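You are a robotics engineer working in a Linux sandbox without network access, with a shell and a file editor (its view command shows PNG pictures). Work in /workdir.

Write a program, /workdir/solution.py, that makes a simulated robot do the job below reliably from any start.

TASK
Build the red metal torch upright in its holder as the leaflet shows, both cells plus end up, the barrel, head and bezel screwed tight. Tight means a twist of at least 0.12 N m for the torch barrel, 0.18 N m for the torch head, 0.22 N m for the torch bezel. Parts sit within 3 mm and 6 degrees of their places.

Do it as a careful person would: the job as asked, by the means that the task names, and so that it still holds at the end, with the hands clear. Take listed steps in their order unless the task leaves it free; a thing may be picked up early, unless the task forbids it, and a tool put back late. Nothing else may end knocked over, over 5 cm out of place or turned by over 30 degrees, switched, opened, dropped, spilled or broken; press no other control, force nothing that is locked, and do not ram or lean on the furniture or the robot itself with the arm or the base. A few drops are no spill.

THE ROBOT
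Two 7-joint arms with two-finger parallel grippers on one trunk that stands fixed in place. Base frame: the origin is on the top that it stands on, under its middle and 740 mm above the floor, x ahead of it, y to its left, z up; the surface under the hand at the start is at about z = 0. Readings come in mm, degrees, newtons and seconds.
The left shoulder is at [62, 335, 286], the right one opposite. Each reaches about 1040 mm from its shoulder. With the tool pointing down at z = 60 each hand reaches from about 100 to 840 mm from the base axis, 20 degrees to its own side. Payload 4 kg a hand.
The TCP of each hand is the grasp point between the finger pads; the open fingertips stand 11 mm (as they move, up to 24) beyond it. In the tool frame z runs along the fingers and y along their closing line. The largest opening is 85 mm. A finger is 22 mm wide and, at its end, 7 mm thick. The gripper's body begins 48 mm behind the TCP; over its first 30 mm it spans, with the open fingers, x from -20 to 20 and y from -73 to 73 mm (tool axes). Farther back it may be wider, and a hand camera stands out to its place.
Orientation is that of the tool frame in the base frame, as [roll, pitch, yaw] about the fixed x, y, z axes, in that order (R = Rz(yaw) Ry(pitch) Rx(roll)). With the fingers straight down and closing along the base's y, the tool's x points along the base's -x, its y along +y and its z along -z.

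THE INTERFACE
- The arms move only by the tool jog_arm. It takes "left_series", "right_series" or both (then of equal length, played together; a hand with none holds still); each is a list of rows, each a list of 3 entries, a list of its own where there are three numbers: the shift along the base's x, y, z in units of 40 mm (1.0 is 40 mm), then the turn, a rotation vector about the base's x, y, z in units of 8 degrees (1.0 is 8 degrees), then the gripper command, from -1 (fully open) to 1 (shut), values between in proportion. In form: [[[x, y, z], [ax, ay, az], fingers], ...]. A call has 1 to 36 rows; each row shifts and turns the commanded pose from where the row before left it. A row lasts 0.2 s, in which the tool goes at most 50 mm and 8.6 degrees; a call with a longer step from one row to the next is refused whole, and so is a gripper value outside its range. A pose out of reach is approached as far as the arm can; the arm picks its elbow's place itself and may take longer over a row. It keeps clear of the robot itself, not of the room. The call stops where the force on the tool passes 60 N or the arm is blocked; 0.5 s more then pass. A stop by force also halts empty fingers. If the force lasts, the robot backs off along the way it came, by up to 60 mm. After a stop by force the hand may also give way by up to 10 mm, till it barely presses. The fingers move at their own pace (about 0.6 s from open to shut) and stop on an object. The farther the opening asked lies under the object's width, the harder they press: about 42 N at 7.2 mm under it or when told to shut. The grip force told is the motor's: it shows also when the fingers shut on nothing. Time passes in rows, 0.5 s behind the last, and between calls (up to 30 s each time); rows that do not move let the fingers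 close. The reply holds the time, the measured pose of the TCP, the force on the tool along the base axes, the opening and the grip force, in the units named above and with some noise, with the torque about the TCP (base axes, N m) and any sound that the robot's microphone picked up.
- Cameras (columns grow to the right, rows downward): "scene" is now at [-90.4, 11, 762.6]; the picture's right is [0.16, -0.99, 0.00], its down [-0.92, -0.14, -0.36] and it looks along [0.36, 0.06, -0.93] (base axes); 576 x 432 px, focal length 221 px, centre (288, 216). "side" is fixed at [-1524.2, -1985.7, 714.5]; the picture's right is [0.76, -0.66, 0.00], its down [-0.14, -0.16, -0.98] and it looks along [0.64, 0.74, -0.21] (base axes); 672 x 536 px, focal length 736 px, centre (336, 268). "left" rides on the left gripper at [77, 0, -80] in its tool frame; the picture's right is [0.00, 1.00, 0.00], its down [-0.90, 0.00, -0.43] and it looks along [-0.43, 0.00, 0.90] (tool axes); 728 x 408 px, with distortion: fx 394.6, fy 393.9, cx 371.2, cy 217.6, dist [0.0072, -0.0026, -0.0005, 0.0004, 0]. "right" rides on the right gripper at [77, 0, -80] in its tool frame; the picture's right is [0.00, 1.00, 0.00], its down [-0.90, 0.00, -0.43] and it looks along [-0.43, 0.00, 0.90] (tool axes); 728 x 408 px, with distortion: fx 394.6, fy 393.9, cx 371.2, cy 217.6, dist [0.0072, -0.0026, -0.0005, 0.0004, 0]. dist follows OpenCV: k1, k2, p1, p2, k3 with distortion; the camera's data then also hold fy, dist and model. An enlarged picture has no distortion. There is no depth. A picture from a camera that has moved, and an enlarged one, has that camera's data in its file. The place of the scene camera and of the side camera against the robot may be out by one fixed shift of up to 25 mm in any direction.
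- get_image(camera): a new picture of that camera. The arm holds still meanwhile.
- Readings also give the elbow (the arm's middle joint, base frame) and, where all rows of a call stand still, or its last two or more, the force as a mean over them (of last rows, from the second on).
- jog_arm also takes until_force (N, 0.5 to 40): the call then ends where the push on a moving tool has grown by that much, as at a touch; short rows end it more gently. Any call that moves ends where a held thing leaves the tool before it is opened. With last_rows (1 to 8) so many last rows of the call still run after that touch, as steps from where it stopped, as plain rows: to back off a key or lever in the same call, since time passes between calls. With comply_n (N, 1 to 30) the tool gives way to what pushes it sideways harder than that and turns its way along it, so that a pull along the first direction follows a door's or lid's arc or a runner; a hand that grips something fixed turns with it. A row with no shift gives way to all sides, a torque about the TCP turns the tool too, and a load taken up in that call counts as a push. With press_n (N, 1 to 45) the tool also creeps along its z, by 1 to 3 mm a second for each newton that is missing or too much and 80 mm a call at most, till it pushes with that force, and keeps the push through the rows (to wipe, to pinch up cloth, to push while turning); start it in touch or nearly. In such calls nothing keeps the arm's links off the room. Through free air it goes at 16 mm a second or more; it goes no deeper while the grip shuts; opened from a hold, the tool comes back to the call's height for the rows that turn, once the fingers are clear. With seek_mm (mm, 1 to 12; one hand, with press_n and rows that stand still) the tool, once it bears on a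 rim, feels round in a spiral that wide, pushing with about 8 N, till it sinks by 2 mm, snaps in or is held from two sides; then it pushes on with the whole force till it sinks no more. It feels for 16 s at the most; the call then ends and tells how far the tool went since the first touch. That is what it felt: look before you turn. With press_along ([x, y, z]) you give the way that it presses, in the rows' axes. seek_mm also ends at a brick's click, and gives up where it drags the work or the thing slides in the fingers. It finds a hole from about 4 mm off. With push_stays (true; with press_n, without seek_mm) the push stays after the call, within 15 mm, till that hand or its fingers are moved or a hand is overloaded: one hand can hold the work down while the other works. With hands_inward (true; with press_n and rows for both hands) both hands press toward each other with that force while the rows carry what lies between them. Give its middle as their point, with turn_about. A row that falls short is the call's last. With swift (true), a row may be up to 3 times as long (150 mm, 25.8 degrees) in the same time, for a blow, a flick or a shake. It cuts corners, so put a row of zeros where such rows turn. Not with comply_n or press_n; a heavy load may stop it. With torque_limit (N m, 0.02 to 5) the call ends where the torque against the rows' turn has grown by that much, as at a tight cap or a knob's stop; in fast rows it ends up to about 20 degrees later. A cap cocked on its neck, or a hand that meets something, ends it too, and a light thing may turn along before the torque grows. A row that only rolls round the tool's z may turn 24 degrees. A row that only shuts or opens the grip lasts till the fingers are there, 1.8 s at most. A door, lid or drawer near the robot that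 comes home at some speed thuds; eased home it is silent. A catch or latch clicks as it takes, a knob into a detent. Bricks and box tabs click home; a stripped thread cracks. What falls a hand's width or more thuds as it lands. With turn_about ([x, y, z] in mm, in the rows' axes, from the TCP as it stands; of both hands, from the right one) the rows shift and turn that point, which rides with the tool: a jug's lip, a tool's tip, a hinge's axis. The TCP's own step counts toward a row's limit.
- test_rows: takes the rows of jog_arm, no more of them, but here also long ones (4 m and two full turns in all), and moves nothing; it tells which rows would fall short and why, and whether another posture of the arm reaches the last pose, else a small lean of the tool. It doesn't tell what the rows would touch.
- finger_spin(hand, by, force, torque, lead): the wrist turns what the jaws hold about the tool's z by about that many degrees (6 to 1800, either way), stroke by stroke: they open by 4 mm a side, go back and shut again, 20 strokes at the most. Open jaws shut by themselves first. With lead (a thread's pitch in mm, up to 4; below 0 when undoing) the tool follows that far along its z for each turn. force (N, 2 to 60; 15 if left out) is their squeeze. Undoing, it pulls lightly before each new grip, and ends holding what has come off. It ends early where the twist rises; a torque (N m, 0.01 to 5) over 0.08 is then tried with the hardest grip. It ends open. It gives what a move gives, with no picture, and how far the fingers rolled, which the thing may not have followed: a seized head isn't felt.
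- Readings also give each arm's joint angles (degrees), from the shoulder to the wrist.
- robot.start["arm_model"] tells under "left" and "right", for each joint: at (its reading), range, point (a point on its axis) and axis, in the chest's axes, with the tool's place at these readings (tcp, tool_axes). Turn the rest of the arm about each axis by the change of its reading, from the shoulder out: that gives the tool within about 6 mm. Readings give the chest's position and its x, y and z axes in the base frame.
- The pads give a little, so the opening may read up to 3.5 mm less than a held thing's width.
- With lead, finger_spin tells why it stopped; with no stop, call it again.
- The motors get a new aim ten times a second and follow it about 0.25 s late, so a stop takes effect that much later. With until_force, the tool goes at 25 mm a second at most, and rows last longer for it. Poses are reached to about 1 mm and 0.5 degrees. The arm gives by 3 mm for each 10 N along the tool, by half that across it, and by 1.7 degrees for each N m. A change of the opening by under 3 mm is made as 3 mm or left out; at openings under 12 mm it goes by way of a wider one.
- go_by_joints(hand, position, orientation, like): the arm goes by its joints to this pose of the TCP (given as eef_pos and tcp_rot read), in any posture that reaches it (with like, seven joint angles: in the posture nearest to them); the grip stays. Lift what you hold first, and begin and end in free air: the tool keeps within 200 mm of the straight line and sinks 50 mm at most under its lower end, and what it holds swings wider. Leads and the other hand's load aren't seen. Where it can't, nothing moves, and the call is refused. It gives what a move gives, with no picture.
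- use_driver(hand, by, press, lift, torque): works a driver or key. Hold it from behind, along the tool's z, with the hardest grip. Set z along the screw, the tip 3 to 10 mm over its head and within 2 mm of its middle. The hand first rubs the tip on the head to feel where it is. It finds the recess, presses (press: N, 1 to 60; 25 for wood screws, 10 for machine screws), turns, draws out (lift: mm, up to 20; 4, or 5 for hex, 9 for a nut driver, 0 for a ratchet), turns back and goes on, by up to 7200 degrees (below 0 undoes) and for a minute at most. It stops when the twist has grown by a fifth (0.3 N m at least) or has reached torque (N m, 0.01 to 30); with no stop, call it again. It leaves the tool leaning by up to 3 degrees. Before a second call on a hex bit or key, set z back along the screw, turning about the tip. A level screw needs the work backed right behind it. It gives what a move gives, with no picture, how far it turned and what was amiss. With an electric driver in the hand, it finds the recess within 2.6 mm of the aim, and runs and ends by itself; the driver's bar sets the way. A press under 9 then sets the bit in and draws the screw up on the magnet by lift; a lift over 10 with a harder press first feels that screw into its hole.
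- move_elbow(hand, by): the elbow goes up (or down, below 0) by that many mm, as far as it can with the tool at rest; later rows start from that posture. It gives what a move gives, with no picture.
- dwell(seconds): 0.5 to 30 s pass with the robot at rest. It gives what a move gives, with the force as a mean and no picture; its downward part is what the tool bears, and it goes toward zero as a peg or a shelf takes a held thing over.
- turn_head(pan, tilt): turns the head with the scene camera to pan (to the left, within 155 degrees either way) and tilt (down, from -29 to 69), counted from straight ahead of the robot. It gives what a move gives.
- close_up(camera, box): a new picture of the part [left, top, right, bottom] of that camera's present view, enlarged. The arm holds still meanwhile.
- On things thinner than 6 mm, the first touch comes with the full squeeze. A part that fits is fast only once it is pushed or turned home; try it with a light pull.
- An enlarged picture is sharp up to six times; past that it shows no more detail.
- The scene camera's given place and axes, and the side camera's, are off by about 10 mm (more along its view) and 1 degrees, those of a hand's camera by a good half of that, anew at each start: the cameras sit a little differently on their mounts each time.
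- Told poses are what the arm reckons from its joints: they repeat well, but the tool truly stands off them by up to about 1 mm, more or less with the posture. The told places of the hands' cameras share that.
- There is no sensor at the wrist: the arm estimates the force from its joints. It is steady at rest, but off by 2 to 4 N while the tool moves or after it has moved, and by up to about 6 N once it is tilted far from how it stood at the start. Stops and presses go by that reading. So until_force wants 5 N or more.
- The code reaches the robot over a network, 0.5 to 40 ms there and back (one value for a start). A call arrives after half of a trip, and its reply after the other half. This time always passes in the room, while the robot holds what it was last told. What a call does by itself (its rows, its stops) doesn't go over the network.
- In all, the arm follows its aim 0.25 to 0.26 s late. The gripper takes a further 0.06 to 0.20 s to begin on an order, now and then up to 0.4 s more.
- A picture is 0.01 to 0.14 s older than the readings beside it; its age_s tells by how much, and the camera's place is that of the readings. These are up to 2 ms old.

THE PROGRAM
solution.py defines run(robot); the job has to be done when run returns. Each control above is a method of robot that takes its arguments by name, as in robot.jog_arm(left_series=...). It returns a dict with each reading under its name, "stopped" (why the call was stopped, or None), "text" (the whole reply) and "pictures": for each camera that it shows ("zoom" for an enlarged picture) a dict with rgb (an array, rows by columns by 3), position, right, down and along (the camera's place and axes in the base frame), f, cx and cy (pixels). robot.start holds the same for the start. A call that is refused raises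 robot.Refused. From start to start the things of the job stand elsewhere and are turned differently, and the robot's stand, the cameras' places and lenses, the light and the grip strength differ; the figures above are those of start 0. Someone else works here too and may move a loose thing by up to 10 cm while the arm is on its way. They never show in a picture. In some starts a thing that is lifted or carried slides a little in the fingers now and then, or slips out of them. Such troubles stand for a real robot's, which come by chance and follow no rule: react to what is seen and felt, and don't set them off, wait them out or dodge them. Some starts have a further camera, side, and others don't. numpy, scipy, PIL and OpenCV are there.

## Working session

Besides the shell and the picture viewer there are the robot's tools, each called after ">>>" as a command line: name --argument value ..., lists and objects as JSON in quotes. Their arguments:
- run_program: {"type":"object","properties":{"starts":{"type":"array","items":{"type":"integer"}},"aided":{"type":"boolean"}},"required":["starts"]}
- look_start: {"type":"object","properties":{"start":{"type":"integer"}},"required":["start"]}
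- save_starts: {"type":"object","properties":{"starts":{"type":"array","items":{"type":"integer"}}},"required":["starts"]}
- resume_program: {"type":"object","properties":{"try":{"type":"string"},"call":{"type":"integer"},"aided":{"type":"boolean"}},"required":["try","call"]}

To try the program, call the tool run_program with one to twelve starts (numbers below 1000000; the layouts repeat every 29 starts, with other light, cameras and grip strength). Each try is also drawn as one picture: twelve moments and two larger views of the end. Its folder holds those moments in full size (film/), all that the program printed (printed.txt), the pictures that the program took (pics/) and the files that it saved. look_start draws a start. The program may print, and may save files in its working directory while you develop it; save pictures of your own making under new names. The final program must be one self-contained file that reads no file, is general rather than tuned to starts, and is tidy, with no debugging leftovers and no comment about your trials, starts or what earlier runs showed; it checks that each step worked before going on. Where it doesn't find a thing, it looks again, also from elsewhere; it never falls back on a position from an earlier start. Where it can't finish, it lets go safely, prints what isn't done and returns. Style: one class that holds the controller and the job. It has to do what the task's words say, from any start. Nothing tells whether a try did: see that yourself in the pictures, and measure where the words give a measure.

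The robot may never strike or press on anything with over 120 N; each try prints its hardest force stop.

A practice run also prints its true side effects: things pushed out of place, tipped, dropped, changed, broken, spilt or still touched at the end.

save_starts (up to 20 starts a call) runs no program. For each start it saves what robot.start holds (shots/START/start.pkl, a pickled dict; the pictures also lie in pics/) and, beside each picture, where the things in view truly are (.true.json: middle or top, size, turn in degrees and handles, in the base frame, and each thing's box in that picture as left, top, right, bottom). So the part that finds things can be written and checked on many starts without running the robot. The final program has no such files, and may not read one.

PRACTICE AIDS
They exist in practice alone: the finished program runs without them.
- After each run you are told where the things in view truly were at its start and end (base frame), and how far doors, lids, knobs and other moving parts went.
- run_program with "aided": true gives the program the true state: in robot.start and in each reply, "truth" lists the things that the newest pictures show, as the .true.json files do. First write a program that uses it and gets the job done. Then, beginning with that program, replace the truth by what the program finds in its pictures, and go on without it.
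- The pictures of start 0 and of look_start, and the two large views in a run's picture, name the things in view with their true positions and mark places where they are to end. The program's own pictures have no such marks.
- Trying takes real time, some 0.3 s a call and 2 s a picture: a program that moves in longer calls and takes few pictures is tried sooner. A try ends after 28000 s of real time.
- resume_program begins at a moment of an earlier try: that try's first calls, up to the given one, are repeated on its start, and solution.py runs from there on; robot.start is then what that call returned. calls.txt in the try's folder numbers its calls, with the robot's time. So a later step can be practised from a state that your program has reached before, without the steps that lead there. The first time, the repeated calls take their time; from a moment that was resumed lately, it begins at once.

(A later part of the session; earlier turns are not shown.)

```bash
cd /workdir/dev; ls -la; wc -l p*.py x_*.py lib.py; cat build.sh; cat p0_head.py p1_kin.py p2_pic.py
```

```text
total 140
drwxr-xr-x 2 agent agent  4096 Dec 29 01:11 .
drwxr-xr-x 8 agent agent  4096 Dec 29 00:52 ..
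-rw-r--r-- 1 agent agent  2236 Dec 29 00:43 base.py
-rwxr-xr-x 1 agent agent   104 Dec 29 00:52 build.sh
-rw-r--r-- 1 agent agent  1088 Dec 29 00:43 e1.py
-rw-r--r-- 1 agent agent  1967 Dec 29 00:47 e2.py
-rw-r--r-- 1 agent agent  2473 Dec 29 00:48 geo.py
-rw-r--r-- 1 agent agent  3785 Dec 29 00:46 kin.py
-rw-r--r-- 1 agent agent  4908 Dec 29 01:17 lib.py
-rw-r--r-- 1 agent agent   536 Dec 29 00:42 mont.py
-rw-r--r-- 1 agent agent   358 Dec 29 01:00 p0_head.py
-rw-r--r-- 1 agent agent  7432 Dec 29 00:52 p1_kin.py
-rw-r--r-- 1 agent agent  2836 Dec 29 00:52 p2_pic.py
-rw-r--r-- 1 agent agent 11661 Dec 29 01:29 p3_vis.py
-rw-r--r-- 1 agent agent 11076 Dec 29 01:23 p3a_find.py
-rw-r--r-- 1 agent agent  2466 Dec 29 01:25 p3b_grip.py
-rw-r--r-- 1 agent agent 21460 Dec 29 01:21 p4_ctl.py
-rw-r--r-- 1 agent agent 11629 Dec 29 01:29 p5_man.py
-rw-r--r-- 1 agent agent  2340 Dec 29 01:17 x_dev.py
-rw-r--r-- 1 agent agent  1618 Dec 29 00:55 x_dims.py
-rw-r--r-- 1 agent agent  2960 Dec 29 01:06 x_mech1.py
-rw-r--r-- 1 agent agent   272 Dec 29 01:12 x_survey.py
   12 p0_head.py
  161 p1_kin.py
   64 p2_pic.py
  208 p3_vis.py
  194 p3a_find.py
   59 p3b_grip.py
  383 p4_ctl.py
  195 p5_man.py
   43 x_dev.py
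   29 x_dims.py
   53 x_mech1.py
    8 x_survey.py
   74 lib.py
 1483 total
#!/bin/bash
cd /workdir/dev; cat p[0-9]*.py "$@" > ../solution.py; python3 -m py_compile ../solution.py
"""Builds the metal torch in its holder, in the leaflet's order. Lengths are in mm, angles in degrees."""
import functools
import heapq
from types import SimpleNamespace as Record

import cv2
import numpy as np
from scipy import ndimage
from scipy.optimize import least_squares
from scipy.spatial import cKDTree
from scipy.spatial.transform import Rotation

UP = np.array([0.0, 0.0, 1.0])
HANDS = ("left", "right")


class Setback(Exception):
    """A step did not work; it may be tried again."""


# ---------------------------------------------------------------- geometry

def unit(v):
    return v / (np.linalg.norm(v, axis=-1, keepdims=True) + 1e-12)


def turns(axis, degrees):
    """Rotation matrices about one unit axis, for an angle or an array of them."""
    a = np.radians(degrees)[..., None, None]
    x, y, z = axis
    k = np.array([[0, -z, y], [z, 0, -x], [-y, x, 0]])
    return np.eye(3) + np.sin(a) * k + (1 - np.cos(a)) * (k @ k)


def tool_frame(yaw, tilt):
    """Fingers down and closing level, the camera's side toward yaw, the tips swung that way by tilt."""
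    return turns(UP, yaw) @ np.diag([1.0, -1.0, -1.0]) @ turns([0, 1, 0], tilt)


def grid(*axes):
    """Every combination of the given values, as one flat array for each."""
    return [a.ravel() for a in np.meshgrid(*[np.asarray(a, float) for a in axes], indexing="ij")]


def cylinder(foot, top, radius):
    foot, top = np.array(foot, float), np.array(top, float)
    return np.r_[(foot + top) / 2, unit(top - foot), np.linalg.norm(top - foot) / 2, radius]


def cylinder_distance(points, cylinders):
    """Signed distance from each point to the nearest of the cylinders."""
    best = np.full(points.shape[:-1], 1e4, np.float32)
    for c in np.float32(cylinders):
        d = points - c[:3]
        along = d @ c[3:6]
        across = np.sqrt(np.maximum(np.einsum("...i,...i", d, d) - along ** 2, 0)) - c[7]
        along = np.abs(along) - c[6]
        outside = np.hypot(np.maximum(along, 0), np.maximum(across, 0))
        best = np.minimum(best, outside + np.minimum(np.maximum(along, across), 0))
    return best


# ---------------------------------------------------------------- the arms

def arm_from(model, chest):
    """The arm's joints with all readings at zero, in the base frame."""
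    R, t = np.eye(3), np.zeros(3)
    points, axes = [], []
    for point, axis, at in zip(model["point"], model["axis"], model["at"]):
        point, axis = np.array(point), unit(np.array(axis))
        points.append(R @ point + t + chest)
        axes.append(np.round(R @ axis))
        back = turns(axis, -at)
        t, R = R @ (point - back @ point) + t, R @ back
    points, tcp = np.array(points), R @ np.array(model["tcp"]) + t + chest
    low, high = np.array(model["range"], float).T
    return Record(points=points, axes=np.array(axes), tcp=tcp, low=low, high=high,
                  tool=np.round(R @ np.array(model["tool_axes"]).T), shoulder=np.r_[points[0, :2], points[1, 2]],
                  upper=points[3, 2] - points[1, 2], fore=points[5, 2] - points[3, 2], hand=tcp[2] - points[5, 2])


def forward(arm, q):
    """TCP, tool axes, joint points and joint axes for each row of joint angles."""
    q = np.atleast_2d(q)
    R, t = np.tile(np.eye(3), (len(q), 1, 1)), np.zeros((len(q), 3))
    points, axes = [], []
    for k in range(7):
        points.append(R @ arm.points[k] + t)
        axes.append(R @ arm.axes[k])
        R = R @ turns(arm.axes[k], q[:, k])
        t = points[-1] - R @ arm.points[k]
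    return R @ arm.tcp + t, R @ arm.tool, np.stack(points, 1), np.stack(axes, 1)


def follow(arm, q, p, R, steps=3):
    """The least joint motion from q to the poses, as a jog makes it; NaN where they are out of reach."""
    lost = np.isnan(q[:, 0])
    q = np.nan_to_num(q)
    for step in range(steps + 1):
        at, frame, points, axes = forward(arm, q)
        off = np.hstack([(p - at) / 300, Rotation.from_matrix(R @ frame.transpose(0, 2, 1)).as_rotvec()])
        if step < steps:
            J = np.concatenate([np.cross(axes, at[:, None] - points) / 300, axes], 2)
            gain = np.linalg.solve(J.transpose(0, 2, 1) @ J + 1e-5 * np.eye(6), off[..., None])
            q = q + np.clip(np.degrees((J @ gain)[..., 0]), -25, 25)
    q[lost | (np.linalg.norm(off, axis=1) > 0.002) | (joint_room(arm, q) < 0)] = np.nan
    return q


def joint_room(arm, q):
    """Degrees left to the nearest joint limit, beyond a reserve."""
    return (np.minimum(q - arm.low, arm.high - q) - [8, 8, 8, 3, 8, 3, 6]).min(-1)


def ball_joint(R, small):
    """Angles about z, y and z that make R, with the one at index small within a quarter turn."""
    a = np.degrees(np.stack([np.arctan2(R[:, 1, 2], R[:, 0, 2]), np.arccos(np.clip(R[:, 2, 2], -1, 1)),
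                             np.arctan2(R[:, 2, 1], -R[:, 2, 0])], 1))
    return np.where(np.abs(a[:, [small]]) > 90, a * [1, -1, 1] + [180, 0, 180], a)


def inverse(arm, p, R, swivel):
    """Joint angles for the poses with the elbow up, swung sideways by swivel; NaN where out of reach."""
    d = p - arm.hand * R[:, :, 2] - arm.shoulder
    n, d = np.clip(np.linalg.norm(d, axis=1), 200, arm.upper + arm.fore - 1), unit(d)
    up = unit(UP - d * d[:, 2:])
    side, s = np.cross(up, d), np.radians(swivel)[:, None]
    up, side = np.cos(s) * up + np.sin(s) * side, np.cos(s) * side - np.sin(s) * up
    lift = np.arccos((arm.upper ** 2 + n ** 2 - arm.fore ** 2) / (2 * arm.upper * n))[:, None]
    bend = 180 - np.degrees(np.arccos((arm.upper ** 2 + arm.fore ** 2 - n ** 2) / (2 * arm.upper * arm.fore)))
    z = np.cos(lift) * d + np.sin(lift) * up
    upper = np.stack([np.cross(side, z), side, z], 2)
    wrist = (upper @ turns([0, 1, 0], bend)).transpose(0, 2, 1) @ R @ arm.tool.T
    q = np.hstack([ball_joint(upper, 2), bend[:, None], ball_joint(wrist, 0)])
    return follow(arm, (q * arm.axes.sum(1) + 180) % 360 - 180, p, R, 4)


def tip_length(width):
    """How far the fingertips stand beyond the TCP at this opening."""
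    return np.sqrt(57.15 ** 2 - (width / 2 - 5) ** 2) - 32.2


def finger_balls(width):
    """Balls (x, y, z, radius) in the tool frame that fill the two finger pads."""
    tip, y = tip_length(width), width / 2
    return np.array([(x, side * (y + r), tip - back, r) for side in (-1, 1)
                     for back, r, xs in ((3.7, 3.7, (-7.5, 0, 7.5)), (11, 4, (-7.5, 0, 7.5)),
                                         (20, 6, (-6, 6)), (31, 7, (-6, 6))) for x in xs])


def body_balls(width):
    """Balls that fill the gripper's linkage and body, its camera and the wrist."""
    tip, y = tip_length(width), width / 2
    balls = [(79, 0, -93, 25), (-41, 0, -88, 23), (-41, 0, -110, 23), (0, 0, -105, 42), (0, 0, -140, 42),
             (0, 0, -175, 42), (0, 0, -215, 43), (0, 0, -260, 52)]
    for side in (-1, 1):
        balls += [(55, side * 20, -148, 31), (0, side * 18, -69, 23), (0, side * 52, -68, 22),
                  (0, side * (y + 54) / 2, (tip - 112) / 2, 22)]
        balls += [(x, side * (y + 19), tip - 45, 14) for x in (-6, 6)]
    return np.array(balls, float)


def link_balls(points):
    """Centres (for each posture) and radii of balls that fill the upper arm and the forearm."""
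    shoulder, elbow, wrist = points[:, [1]], points[:, [3]], points[:, [5]]
    upper, fore = np.linspace(0, 1, 8)[:, None], np.linspace(0, 1, 7)[1:, None]
    centres = np.concatenate([shoulder + upper * (elbow - shoulder), elbow + fore * (wrist - elbow)], 1)
    return centres, np.array([64, 58, 50, 50, 50, 50, 58, 64, 56, 48, 44, 44, 46, 56.0])


MAST = [cylinder((0, 0, 0), (0, 0, 85), 54), cylinder((-10, 0, 100), (-165, 0, 740), 18),
        cylinder((-165, 0, 700), (-165, 0, 950), 110)]
MAST += [cylinder((x, 0, 82), (x, 0, 120), 39) for x in (-88, -45, 0, 42)]


# ---------------------------------------------------------------- pictures

def picture_from(shot):
    axes = Rotation.from_matrix(np.array([shot["right"], shot["down"], shot["along"]], float).T).as_matrix()
    return Record(rgb=np.ascontiguousarray(shot["rgb"], np.uint8), at=np.array(shot["position"], float), axes=axes,
                  focal=np.array([shot["f"], shot.get("fy", shot["f"])], float),
                  centre=np.array([shot["cx"], shot["cy"]], float) - 0.5,
                  dist=np.array(shot.get("dist", np.zeros(5)), float))


def project(picture, points):
    """Pixel (column, row) of each base point; far outside the picture for what lies behind the camera."""
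    d = (points - picture.at) @ picture.axes
    x, y = (np.clip(d[..., k] / np.maximum(d[..., 2], 1e-3), -3, 3) for k in (0, 1))
    if picture.dist.any():
        k1, k2, p1, p2, k3 = picture.dist
        r = np.minimum(x * x + y * y, 2)
        x, y = x * k + 2 * p1 * x * y + p2 * (r + 2 * x * x), y * k + p1 * (r + 2 * y * y) + 2 * p2 * x * y
    return np.stack([x, y], -1) * picture.focal + picture.centre


def in_frame(picture, pixels, border=0):
    return ((pixels >= border) & (pixels <= np.array(picture.rgb.shape[1::-1]) - 1 - border)).all(-1)


def sample(image, pixels):
    """The image's values at a two-dimensional array of pixels."""
    return cv2.remap(image, np.float32(pixels), None, cv2.INTER_LINEAR, borderMode=cv2.BORDER_REPLICATE)


def tints(rgb):
    """Red against green, blue against green and brightness, as logarithms."""
    r, g, b = np.moveaxis(np.log(np.float32(rgb) + 12), -1, 0)
    return np.stack([r - g, b - g, g], -1)


def mat_tint(rgb):
    """The tints of the green mat in this picture, or None if it shows none."""
    t = tints(rgb[::4, ::4]).reshape(-1, 3)
    t = t[(t[:, 0] < -0.25) & (t[:, 1] < 0) & (t[:, 1] - t[:, 0] > 0.1) & (t[:, 2] > 4)]
    return np.median(t, 0) if len(t) > 200 else None


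def is_mat(t):
    """Where tints, taken against the mat's, are those of the mat in light or shade."""
    shade = np.minimum(t[..., 2], 0)
    return (np.abs(t[..., 0] + 0.06 * shade) < 0.13) & (np.abs(t[..., 1]) < 0.1) & (t[..., 2] > -1.0)


def screened(eye, points, balls):
    """Which points are hidden from the eye by any of the balls (x, y, z, radius)."""
    rays = np.float32(points.reshape(-1, 3) - eye)
    length = np.linalg.norm(rays, axis=1)
    to_ball = np.float32(balls[:, :3] - eye)
    along = np.clip((rays / length[:, None]) @ to_ball.T, 0, length[:, None])
    hidden = ((to_ball ** 2).sum(1) - along ** 2 < balls[:, 3] ** 2) & (along > 0) & (along < length[:, None])
    return hidden.any(1).reshape(points.shape[:-1])


def disc(radius):
    return cv2.getStructuringElement(cv2.MORPH_ELLIPSE, (2 * int(radius) + 1,) * 2)
```

```bash
cd /workdir/dev; cat p3_vis.py p3a_find.py
```

```text
# ---------------------------------------------------------------- the parts and their shapes

MATERIALS = "mbnckwgrlox"
GRAIN = 0.25


def outline(sides, profile, stretch=1.0):
    """One piece of a part: a round or many-sided section along a profile 'radius,height,material ...'.

    The profile runs outward along the foot, up the outside and inward over the top. A capital
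    material marks a corner of the profile that shows as a reliable edge."""
    rows = [row.split(",") for row in profile.split()]
    corners, materials = np.array([row[:2] for row in rows], float), [row[2] for row in rows]
    dots = np.int32(np.round(corners / GRAIN))
    skin = np.zeros(dots.max(0)[::-1] + 2, np.uint8)
    solid = cv2.fillPoly(skin.copy(), [dots], 1)
    for a, b, material in zip(dots.tolist(), dots[1:].tolist(), materials):
        cv2.line(skin, a, b, MATERIALS.index(material.lower()))
    depth, nearest = ndimage.distance_transform_edt(skin == 0, return_indices=True)
    return Record(sides=sides, stretch=stretch, corners=corners, materials=materials,
                  chart=solid * (depth > 0) * skin[tuple(nearest)])


PIECES = {
    "holder": [outline(4, "0,0,b 37,0,b 37,7.5,B 0,7.5,b", 54 / 37),
               outline(6, "16.4,8,c 26,8,C 26,22,C 17.6,22,C 16.4,20.3,c 16.4,8,c")],
    "peg": [outline(4, "0,0,c 28,0,c 28,7.5,C 0,7.5,c"), outline(0, "0,7.5,c 12.8,7.5,c 12.8,24,c 11.3,28,c 0,28,c")],
    "cap": [outline(6, "0,0,k 16,0,K 16,22,K 0,22,k"),
            outline(0, "0,22,x 13.2,22,x 13.2,29.6,w 12,31,W 6,31,G 0,31,g")],
    "barrel": [outline(0, "13.7,0,r 16,0,R 16,24,r 16.5,24,r 16.5,80,r 16,80,r 16,106,X 15.3,106,x 15.3,114,r "
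                          "14.8,116,R 13.7,116,r 13.7,0,r")],
    "cell": [outline(0, "0,0,w 13.1,0,N 13.1,32,W 13.1,47.7,w 12.4,48.5,W 3.3,48.5,w 3.3,50,w 0,50,w")],
    "led": [outline(0, "0,0,g 12.4,0,o 13.2,4,o 14.5,4,o 14.5,11.4,G 13.9,12,g 10,12.3,W 2.8,12.3,g 2.3,14,g 0,14,g")],
    "head": [outline(0, "15.7,0,k 19,0,K 19.3,13,k 19,13,k 23.5,29,k 23.5,32,k 22.2,32.5,X 22.2,40,K 21.5,42,K "
                        "20,42,k 18,28,k 10,20,k 15.7,18,k 15.7,0,k")],
    "reflector": [outline(0, "4,0,x 10,0,x 17.5,18,x 18.5,20,x 22,20,x 22,23,W 17.5,23,X 4,2,x 4,0,x")],
    "lens": [outline(0, "0,0,l 15.5,0,l 17,5,l 22,5,L 22,10,L 0,10,l")],
    "bezel": [outline(0, "22.5,0,r 25.5,0,R 25.8,13,r 25.5,16.5,r 24.3,20,R 19,20,R 19,17,r 22.5,17,r 22.5,0,r")],
}
HEIGHT = {name: max(piece.corners[:, 1].max() for piece in pieces) for name, pieces in PIECES.items()}
WIDTH = {name: 2 * pieces[0].corners[:, 0].max() for name, pieces in PIECES.items()}
RADIUS = {**{name: width / 2 for name, width in WIDTH.items()}, "holder": 65.5, "peg": 39.6, "cap": 18.5}


def thing_at(name, at, R=np.eye(3)):
    """A part with the middle of its foot at this place and its axis along the third column of R."""
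    return Record(name=name, at=np.array(at, float), R=np.array(R))


def changed(record, **fields):
    return Record(**{**vars(record), **fields})


def on_axis(thing, share):
    return thing.at + thing.R[:, 2] * HEIGHT[thing.name] * share


def span(name):
    """The radius of a ball round the part's middle that holds it."""
    return np.hypot(RADIUS[name], HEIGHT[name] / 2)


def thing_cylinders(thing):
    """Cylinders that take up the thing's room."""
    found = []
    for piece in PIECES[thing.name]:
        (_, foot), (r, top) = piece.corners.min(0), piece.corners.max(0)
        posts = [(0, 0, top, r * (1.15 if piece.sides == 6 else 1))]
        if piece.sides == 4:
            long, bolts = r * piece.stretch, 4 * (thing.name == "holder")
            posts = [(0, s * (long - r), top, r) for s in (-1, 1)]
            posts += [(x, y, top + bolts, 11) for x in (10 - r, r - 10) for y in (10 - long, long - 10)]
        found += [cylinder(thing.at + thing.R @ (x, y, foot), thing.at + thing.R @ (x, y, z), radius)
                  for x, y, z, radius in posts]
    return found


def section(piece, count):
    """Points round a piece of radius 1, and the level outward normals there."""
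    a = (np.arange(count) + 0.5) * 2 * np.pi / count
    face = np.round(a * piece.sides / (2 * np.pi)) * 2 * np.pi / piece.sides if piece.sides else a
    points = np.c_[np.cos(a), piece.stretch * np.sin(a), 0 * a] / np.cos(a - face)[:, None]
    return points, np.c_[np.cos(face), np.sin(face), 0 * a]


def pierce(thing, origins, directions, stride=0.6):
    """The material that each ray meets first in the thing; 0 where it misses."""
    origins, directions = np.float32((origins - thing.at) @ thing.R), np.float32(directions @ thing.R)
    nearest = (([0, 0, HEIGHT[thing.name] / 2] - origins) * directions).sum(1, keepdims=True)
    along = np.float32(np.maximum(nearest + np.arange(-span(thing.name), span(thing.name), stride), 0.8))
    x, y, z = (origins[..., [k]] + along * directions[:, [k]] for k in range(3))
    met = np.zeros(x.shape, np.uint8)
    for piece in PIECES[thing.name]:
        faces = np.arange(piece.sides // 2) * 2 * np.pi / max(piece.sides, 1)
        r = np.max([np.abs(np.cos(a) * x + np.sin(a) / piece.stretch * y) for a in faces], 0) if piece.sides else np.hypot(x, y)
        met = np.maximum(met, cv2.remap(piece.chart, np.float32(r / GRAIN), z / GRAIN, cv2.INTER_NEAREST))
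    return met[np.arange(len(met)), (met > 0).argmax(1)]


def edges(thing, picture, others=()):
    """Points on the thing's edges that the picture shows and the edges' directions, in the thing's frame."""
    eye = (picture.at - thing.at) @ thing.R
    points, directions = [], []
    for piece in PIECES[thing.name]:
        ring, out = section(piece, 72)
        rises = unit(np.diff(piece.corners, axis=0))
        for k, ((r, z), material) in enumerate(zip(piece.corners, piece.materials)):
            if material.isupper():
                rim = r * ring + z * UP
                seen = np.any([((eye - rim) * (rise[1] * out - rise[0] * UP)).sum(1) > 0
                               for rise in rises[max(k - 1, 0):k + 1]], 0)
                points.append(rim[seen])
                directions.append(np.cross(UP, out[seen]))
            if k < len(rises) and not piece.sides and rises[k, 1] > 0.5 and piece.corners[k + 1, 1] > z + 3:
                end = piece.corners[k + 1]
                lean = (r + (eye[2] - z) * rises[k, 0] / rises[k, 1]) / (np.hypot(*eye[:2]) + 1e-6)
                for turn in (-np.arccos(lean), np.arccos(lean)) if abs(lean) < 1 else ():
                    side = turns(UP, np.degrees(turn)) @ unit(eye * [1, 1, 0])
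                    line = np.linspace(piece.corners[k], end, int((end[1] - z) / 1.5) + 2)[1:-1]
                    points.append(line[:, :1] * side + line[:, 1:] * UP)
                    directions.append(np.tile(rises[k, 0] * side + rises[k, 1] * UP, (len(line), 1)))
    points, directions = np.vstack(points), np.vstack(directions)
    placed = points @ thing.R.T + thing.at
    seen = in_frame(picture, project(picture, placed), 3) & ~screened(picture.at, placed, picture.screens)
    for solid in (thing, *others):
        seen &= pierce(solid, placed, unit(picture.at - placed)) == 0
    return points[seen], directions[seen]


def nudged(thing, x, frame=np.eye(3)):
    """The thing shifted along and turned about the frame's axes, round its top."""
    turn, top = Rotation.from_rotvec(frame @ x[3:], degrees=True).as_matrix(), on_axis(thing, 1)
    return changed(thing, at=top + turn @ (thing.at - top) + frame @ x[:3], R=turn @ thing.R)


def misses(camera, thing, match):
    """How far the thing's edges lie from the matched ones, softened for outliers, in units of their scatter."""
    pixels = project(camera, match.points @ thing.R.T + thing.at)
    miss = ((pixels - match.pixels) * match.normals).sum(1) / match.scatter
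    return miss / (1 + miss ** 2) ** 0.25


def fit_edges(picture, thing, sigma, search=3.0, frame=np.eye(3), others=()):
    """Refines a thing's pose on its edges in the picture, sought up to search away.

    sigma holds how far it may be shifted along and turned about the frame's axes. The result is a
    copy of the thing, whose 'fit' is the share of its edges that were found."""
    points, directions = edges(thing, picture, others)
    if len(points) < 30:
        return changed(thing, fit=0.0)
    scale = picture.focal[0] / np.linalg.norm(on_axis(thing, 1) - picture.at)
    image = cv2.GaussianBlur(np.sqrt(np.float32(picture.rgb) + 4), (0, 0), max(0.6, 0.1 * scale))
    x, sigma, step = np.zeros(6), np.array(sigma, float), max(0.3, 0.06 * scale)

    def pixels_at(y, local=points):
        pose = nudged(thing, y, frame)
        return project(picture, local @ pose.R.T + pose.at)

    def contrast(reach):
        """Edge strength across each edge point, out to reach either way."""
        pixels = pixels_at(x)
        normals = unit(pixels_at(x, points + 0.1 * directions) - pixels) @ [[0, 1], [-1, 0]]
        offsets = np.arange(-int(reach / step) - 2, int(reach / step) + 3) * step
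        colours = sample(image, pixels[:, None] + offsets[:, None] * normals[:, None])
        strength = np.linalg.norm(colours[:, 4:] - colours[:, :-4], axis=2)
        return pixels, normals, offsets[2:-2], strength / (strength + 0.8)

    if search:
        pixels, normals, offsets, strength = contrast(1.6 * search * scale + 2)
        shifts = np.c_[tuple(grid(*[np.linspace(-search, search, int(8 * search) + 1) * scale] * 2))]
        index = np.clip(np.round((normals @ shifts.T - offsets[0]) / step).astype(int), 0, len(offsets) - 1)
        goal = pixels + shifts[np.take_along_axis(ndimage.maximum_filter1d(strength, 5), index, 1).sum(0).argmax()]
        x = least_squares(lambda y: np.r_[(pixels_at(y) - goal).ravel() / scale, y / sigma], x).x
    for window in (1.5, 1.0, 0.7, 0.5, 0.4):
        reach = max(window * scale, 1.6)
        pixels, normals, offsets, strength = contrast(reach)
        peak = (strength[:, 1:-1] >= strength[:, :-2]) & (strength[:, 1:-1] >= strength[:, 2:])
        merit = peak * strength[:, 1:-1] * (1 - 0.5 * (offsets[1:-1] / reach) ** 2)
        found, offset = merit.max(1) > 0.2, offsets[1:-1][merit.argmax(1)]
        match = Record(points=points[found], pixels=(pixels + offset[:, None] * normals)[found],
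                       normals=normals[found], scatter=max(0.12 * scale, 0.3))
        x = least_squares(lambda y: np.r_[misses(picture, nudged(thing, y, frame), match) / 4, y / sigma],
                          x, max_nfev=12).x
    fitted = nudged(thing, x, frame)
    return changed(fitted, match=match, fit=(np.abs(misses(picture, fitted, match)) < 1.5).sum() / len(points))


def shifted_camera(camera, x):
    """The camera moved along and turned about its own axes."""
    return changed(camera, at=camera.at + camera.axes @ x[:3],
                   axes=camera.axes @ Rotation.from_rotvec(x[3:], degrees=True).as_matrix())


def adjust_camera(thing, sigma, sightings):
    """The correction of a hand's camera, and the thing's pose, that best explain (picture, match) pairs of it."""
    mount, joints = np.array([4, 4, 4, 0.5, 0.5, 0.5]), np.array([0.4, 0.4, 0.4, 0.06, 0.06, 0.06])
    spread = np.r_[mount, sigma, np.tile(joints, len(sightings))]

    def residuals(x):
        rows = (x * spread).reshape(-1, 6)
        pose = nudged(thing, rows[1])
        return np.concatenate([x] + [misses(shifted_camera(picture.told, rows[0] + own), pose, match) / 4
                                     for (picture, match), own in zip(sightings, rows[2:])])

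    rows = (least_squares(residuals, np.zeros(len(spread)), max_nfev=40).x * spread).reshape(-1, 6)
    return rows[0], nudged(thing, rows[1])


# ---------------------------------------------------------------- finding the parts by their colours

PITCH = 1.5
PLANE = 12.0
# For each material: its tints against the mat's, and how widely they spread.
COLOURS = {
    "m": ((0.02, 0.01, -0.15), (0.06, 0.04, 0.30)),  # mat
    "b": ((0.23, 0.24, -0.20), (0.09, 0.05, 0.25)),  # blue
    "n": ((0.00, 0.18, -0.45), (0.25, 0.08, 0.35)),  # navy
    "c": ((0.49, 0.10, 0.35), (0.05, 0.04, 0.28)),  # cream
    "k": ((0.20, 0.09, -1.40), (0.20, 0.09, 0.45)),  # black
    "w": ((0.46, 0.16, 0.35), (0.05, 0.04, 0.25)),  # white
    "g": ((0.58, -0.30, 0.20), (0.12, 0.28, 0.30)),  # gold
    "r": ((1.60, 0.16, -1.05), (0.40, 0.08, 0.38)),  # red
    "l": ((0.32, 0.13, 0.10), (0.04, 0.03, 0.10)),  # clear
    "o": ((0.40, -0.45, -0.35), (0.25, 0.35, 0.40)),  # gold that mirrors the mat
    "x": ((0.44, 0.15, 0.05), (0.07, 0.04, 0.40)),  # silver
}


def evidence(rgb, tint):
    """For each material, how much likelier it makes these colours than mat or clutter do (a logarithm)."""
    t, odds = tints(rgb) - tint, {}
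    for material, (mean, spread) in COLOURS.items():
        off = ((t - np.float32(mean)) / np.float32(spread)) ** 2
        odds[material] = np.minimum(np.exp(-0.5 * off.sum(-1)) * 0.15 / np.prod(spread), 8)
    # Red metal may mirror or lie in deep shade; gold and the lens may shine.
    odds["r"] = np.maximum(odds["r"], 5 * ((t[..., 0] > 0.62) & (np.abs(t[..., 1] - 0.13) < 0.19)))
    odds["g"] = np.maximum(odds["g"], 8 * (rgb[..., :2].min(-1) > 240))
    odds["l"] = np.maximum(odds["l"], odds["x"] / 4)
    return np.log((0.3 + np.array([odds[material] for material in MATERIALS])) / (1 + odds["m"] / 2))


def resting(name, lie, spin, middle=(0, 0, 0)):
    """A part on the bench with its axis turned from upright by lie, toward the heading spin."""
    R = turns(UP, spin) @ turns([0, 1, 0], lie)
    height = abs(R[2, 2]) * HEIGHT[name] / 2 + np.sin(np.radians(lie)) * WIDTH[name] / 2
    return thing_at(name, np.array([middle[0], middle[1], height]) - R[:, 2] * HEIGHT[name] / 2, R)


def spins(name, lie):
    sides = PIECES[name][0].sides
    return range(0, 360 if lie % 180 else 180 if name == "holder" else 360 // sides if sides else 1, 15)


@functools.lru_cache(maxsize=None)
def stencil(name, lie, spin, slant, height):
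    """A resting part and a rim of mat round it, seen from above its x axis and cast on the level PLANE.

    Gives a sample of places (in steps of PITCH), their materials, and the area that each stands for."""
    thing = resting(name, lie, spin)
    eye = height * np.array([np.tan(np.radians(slant)), 0, 1])
    middle = eye + (on_axis(thing, 0.5) - eye) * (height - PLANE) / (height - on_axis(thing, 0.5)[2])
    pitch = PITCH * (2 if span(name) > 40 else 1)
    steps = np.arange(-1, 1, pitch / (1.5 * span(name) + 8)) * (1.5 * span(name) + 8)
    places = np.c_[tuple(grid(steps, steps, [0]))] + middle
    met = pierce(thing, eye[None], unit(places - eye), 0.9)
    away = pitch * ndimage.distance_transform_edt(met.reshape(len(steps), -1) == 0).ravel()
    chosen = np.random.default_rng(0).permutation(np.flatnonzero((away == 0) | (np.abs(away - 5.2) < 3)))
    return places[chosen[:600], :2] / PITCH, met[chosen[:600]].astype(int), pitch ** 2 * max(len(chosen) / 600, 1)


def spot_things(picture, kinds):
    """The resting parts of these kinds (name, lie) that the picture shows.

    Each has a 'fit', the mean evidence on it, lessened where its colours go on beyond it."""
    tint, reach = mat_tint(picture.rgb), picture.at[2]
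    if tint is None:
        return []
    steps = np.arange(-reach - 120, reach + 120, PITCH)
    plane = np.stack(np.meshgrid(picture.at[0] + steps, picture.at[1] + steps, [PLANE], indexing="ij"), -1)[:, :, 0]
    pixels = project(picture, plane)
    shown = in_frame(picture, pixels, 2)
    coarse = shown[::3, ::3].copy()
    coarse[coarse] = ~screened(picture.at, plane[::3, ::3][coarse], picture.screens + [0, 0, 0, 2])
    shown &= np.kron(coarse, np.ones((3, 3), bool))[:len(steps), :len(steps)]
    rgb = sample(cv2.GaussianBlur(picture.rgb, (0, 0), 0.3 * picture.focal[0] / reach + 0.1), pixels)[shown]
    odds, mat = np.zeros((len(MATERIALS),) + shown.shape, np.float32), np.zeros(shown.shape, np.float32)
    odds[:, shown], mat[shown] = evidence(rgb, tint), is_mat(tints(rgb) - tint)
    away = plane[..., :2] - picture.at[:2]
    seeds = (cv2.blur(shown - mat, (35, 35)) > 0.12) & (cv2.blur(mat, (75, 75)) > 0.08) & shown
    seeds = 2 * np.argwhere((seeds & (np.linalg.norm(away, axis=2) < reach))[::2, ::2])
    tiles = (seeds // int(reach / 8 / PITCH)) @ [1000, 1]
    height, found = int(1.3 ** round(np.log(reach) / np.log(1.3))), []
    for tile in np.unique(tiles):
        cells = seeds[tiles == tile] @ [len(steps), 1]
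        x, y = -away.reshape(-1, 2)[cells].mean(0)
        azimuth, slant = np.degrees(np.arctan2(y, x)), np.degrees(np.arctan2(np.hypot(x, y), reach))
        turn = turns(UP, azimuth)[:2, :2].T
        for name, lie in kinds:
            tried = []
            for spin in spins(name, lie):
                places, materials, area = stencil(name, lie, spin, 5 * round(slant / 5), height)
                offsets = np.round(places @ turn).astype(int) @ [len(steps), 1]
                weights, index = np.where(materials, 1, 0.4), offsets + materials * shown.size
                few = cells[np.argsort(-odds.take(cells[:, None] + index[:50], mode="clip") @ weights[:50])[:10]]
                scores = odds.take(few[:, None] + index, mode="clip") @ weights * area
                tried.append((scores.max(), spin, few[scores.argmax()], offsets, materials))
            score, spin, cell, offsets, materials = max(tried, key=lambda entry: entry[0])
            body, rim, materials = cell + offsets[materials > 0], cell + offsets[materials == 0], materials[materials > 0]
            seen = shown.take(body, mode="clip").mean()
            fit = odds.take(body + materials * shown.size, mode="clip").mean() / max(seen, 0.8)
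            if fit > 0.4 and seen > 0.6 and mat.take(rim, mode="clip").mean() > 0.25:
                thing = resting(name, lie, spin + azimuth, plane.reshape(-1, 3)[cell])
                found.append((score, changed(thing, fit=fit), body, rim, np.bincount(materials) / len(body)))
    claimed, kept = np.zeros(shown.shape, bool), []
    for _, thing, body, rim, shares in sorted(found, key=lambda entry: -entry[0]):
        if claimed.take(body, mode="clip").mean() < 0.4:
            own = np.zeros(shown.shape, np.uint8)
            own.put(body, 1, mode="clip")
            claimed |= (cv2.morphologyEx(own, cv2.MORPH_CLOSE, disc(4)) > 0) & (odds[np.flatnonzero(shares)].max(0) > 0)
            alike = odds[np.flatnonzero(shares > 0.25)].max(0) > 0.3
            kept.append((thing, rim[(alike | ~shown).take(rim, mode="clip")], len(rim)))
    return [changed(thing, fit=thing.fit * (1 - (1 - 0.6 * claimed.take(beyond, mode="clip")).sum() / count) ** 2)
            for thing, beyond, count in kept]


def shows(picture, thing):
    """Whether the thing's place is in the picture, unscreened and seen steeply enough to be spotted."""
    middle = on_axis(thing, 0.5)
    return bool(in_frame(picture, project(picture, middle), 20) and unit(picture.at - middle)[2] > 0.73
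                and not screened(picture.at, middle[None], picture.screens + [0, 0, 0, 3])[0])


def apart(a, b):
    return np.linalg.norm((on_axis(a, 0.5) - on_axis(b, 0.5))[:2])


def gather(pictures, kinds):
    """The parts that the pictures agree on, surest first; 'fit' is the mean over the pictures that show their place."""
    groups = []
    for thing in sorted((t for picture in pictures for t in spot_things(picture, kinds)), key=lambda t: -t.fit):
        group = next((g for g in groups if g[0].name == thing.name and apart(g[0], thing) < 22
                      and g[0].R[:, 2] @ thing.R[:, 2] > 0.9), None)
        groups.append([thing]) if group is None else group.append(thing)
    things = []
    for group in groups:
        fits, chances = [t.fit for t in group], sum(shows(picture, group[0]) for picture in pictures)
        shift = np.average([on_axis(t, 0.5) for t in group], 0, fits) - on_axis(group[0], 0.5)
        things.append(changed(group[0], at=group[0].at + shift, fit=sum(fits) / (max(chances, len(fits)) + 0.5)))
    return sorted(things, key=lambda t: -t.fit)


AS_LAID_OUT = [(name, 0) for name in PIECES] + [("barrel", 90)]


# ---------------------------------------------------------------- the bench

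CELL = 4.0
TALLEST = 280.0
BENCH = np.stack(np.meshgrid(np.arange(-360, 720, CELL), np.arange(-1000, 1000, CELL), [0.0], indexing="ij"), -1)[:, :, 0]
LEVELS = np.arange(0, TALLEST, 2 * CELL)
LEAFLET = Record(half=210.0, deep=193.0, slope=np.radians(54))


def bench_view(picture):
    """For each cell of the bench: whether the picture shows it, whether as bare mat and whether as paper."""
    pixels, tint = project(picture, BENCH), mat_tint(picture.rgb)
    shown = in_frame(picture, pixels, 3) & (tint is not None)
    shown[shown] = ~screened(picture.at, BENCH[shown], picture.screens + [0, 0, 0, 3])
    t = sample(tints(picture.rgb) - (0 if tint is None else tint), pixels)
    return shown, shown & is_mat(t), shown & (np.abs(t[..., :2] - (0.47, 0.12)).max(-1) < 0.1) & (t[..., 2] > -0.1)


def find_leaflets(bare, paper):
    """The leaflets' lower edges, from the share of pictures that show each cell as mat and as paper.

    Each is given as its middle and axes: toward its back, along the edge, up."""
    side, found = np.float32(paper - bare), []
    offsets = np.stack(np.meshgrid(*[np.arange(-62, 63) * CELL] * 2, [0.0], indexing="ij"), -1)[:, :, 0]
    best, heading = np.full(side.shape, -1.0), np.zeros(side.shape)
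    for yaw in range(360):
        back, along, _ = np.moveaxis(offsets @ turns(UP, yaw), -1, 0)
        within = np.abs(along) < LEAFLET.half
        edge = np.clip(back / CELL, -1, 1) * (np.abs(back) < 14) * within
        ends = np.where(within, 1, -1) * (np.abs(np.abs(along) - LEAFLET.half) < 24) * (np.abs(back - 10) < 10)
        kernel = 0.7 * edge / np.abs(edge).sum() + 0.3 * ends / np.abs(ends).sum()
        score = cv2.filter2D(side, -1, np.float32(kernel), borderType=cv2.BORDER_CONSTANT)
        heading[score > best], best = yaw, np.maximum(best, score)
    while best.max() > 0.55:
        cell = np.unravel_index(best.argmax(), best.shape)
        found.append(Record(at=BENCH[cell], R=turns(UP, heading[cell]), fit=best.max()))
        best[np.linalg.norm(BENCH - BENCH[cell], axis=-1) < 1.8 * LEAFLET.half] = 0
    return found


def leaflet_distance(points, leaflet):
    """Signed distance to the wedge under a leaflet, or a little less."""
    back, along, up = np.moveaxis((points - leaflet.at) @ leaflet.R, -1, 0)
    face = up * np.cos(LEAFLET.slope) - back * np.sin(LEAFLET.slope)
    sides = np.stack([face, np.abs(along) - LEAFLET.half, back - LEAFLET.deep])
    return np.maximum(np.hypot(*np.maximum(sides[:2], 0)) + np.minimum(sides.max(0), 0), sides[2])
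```

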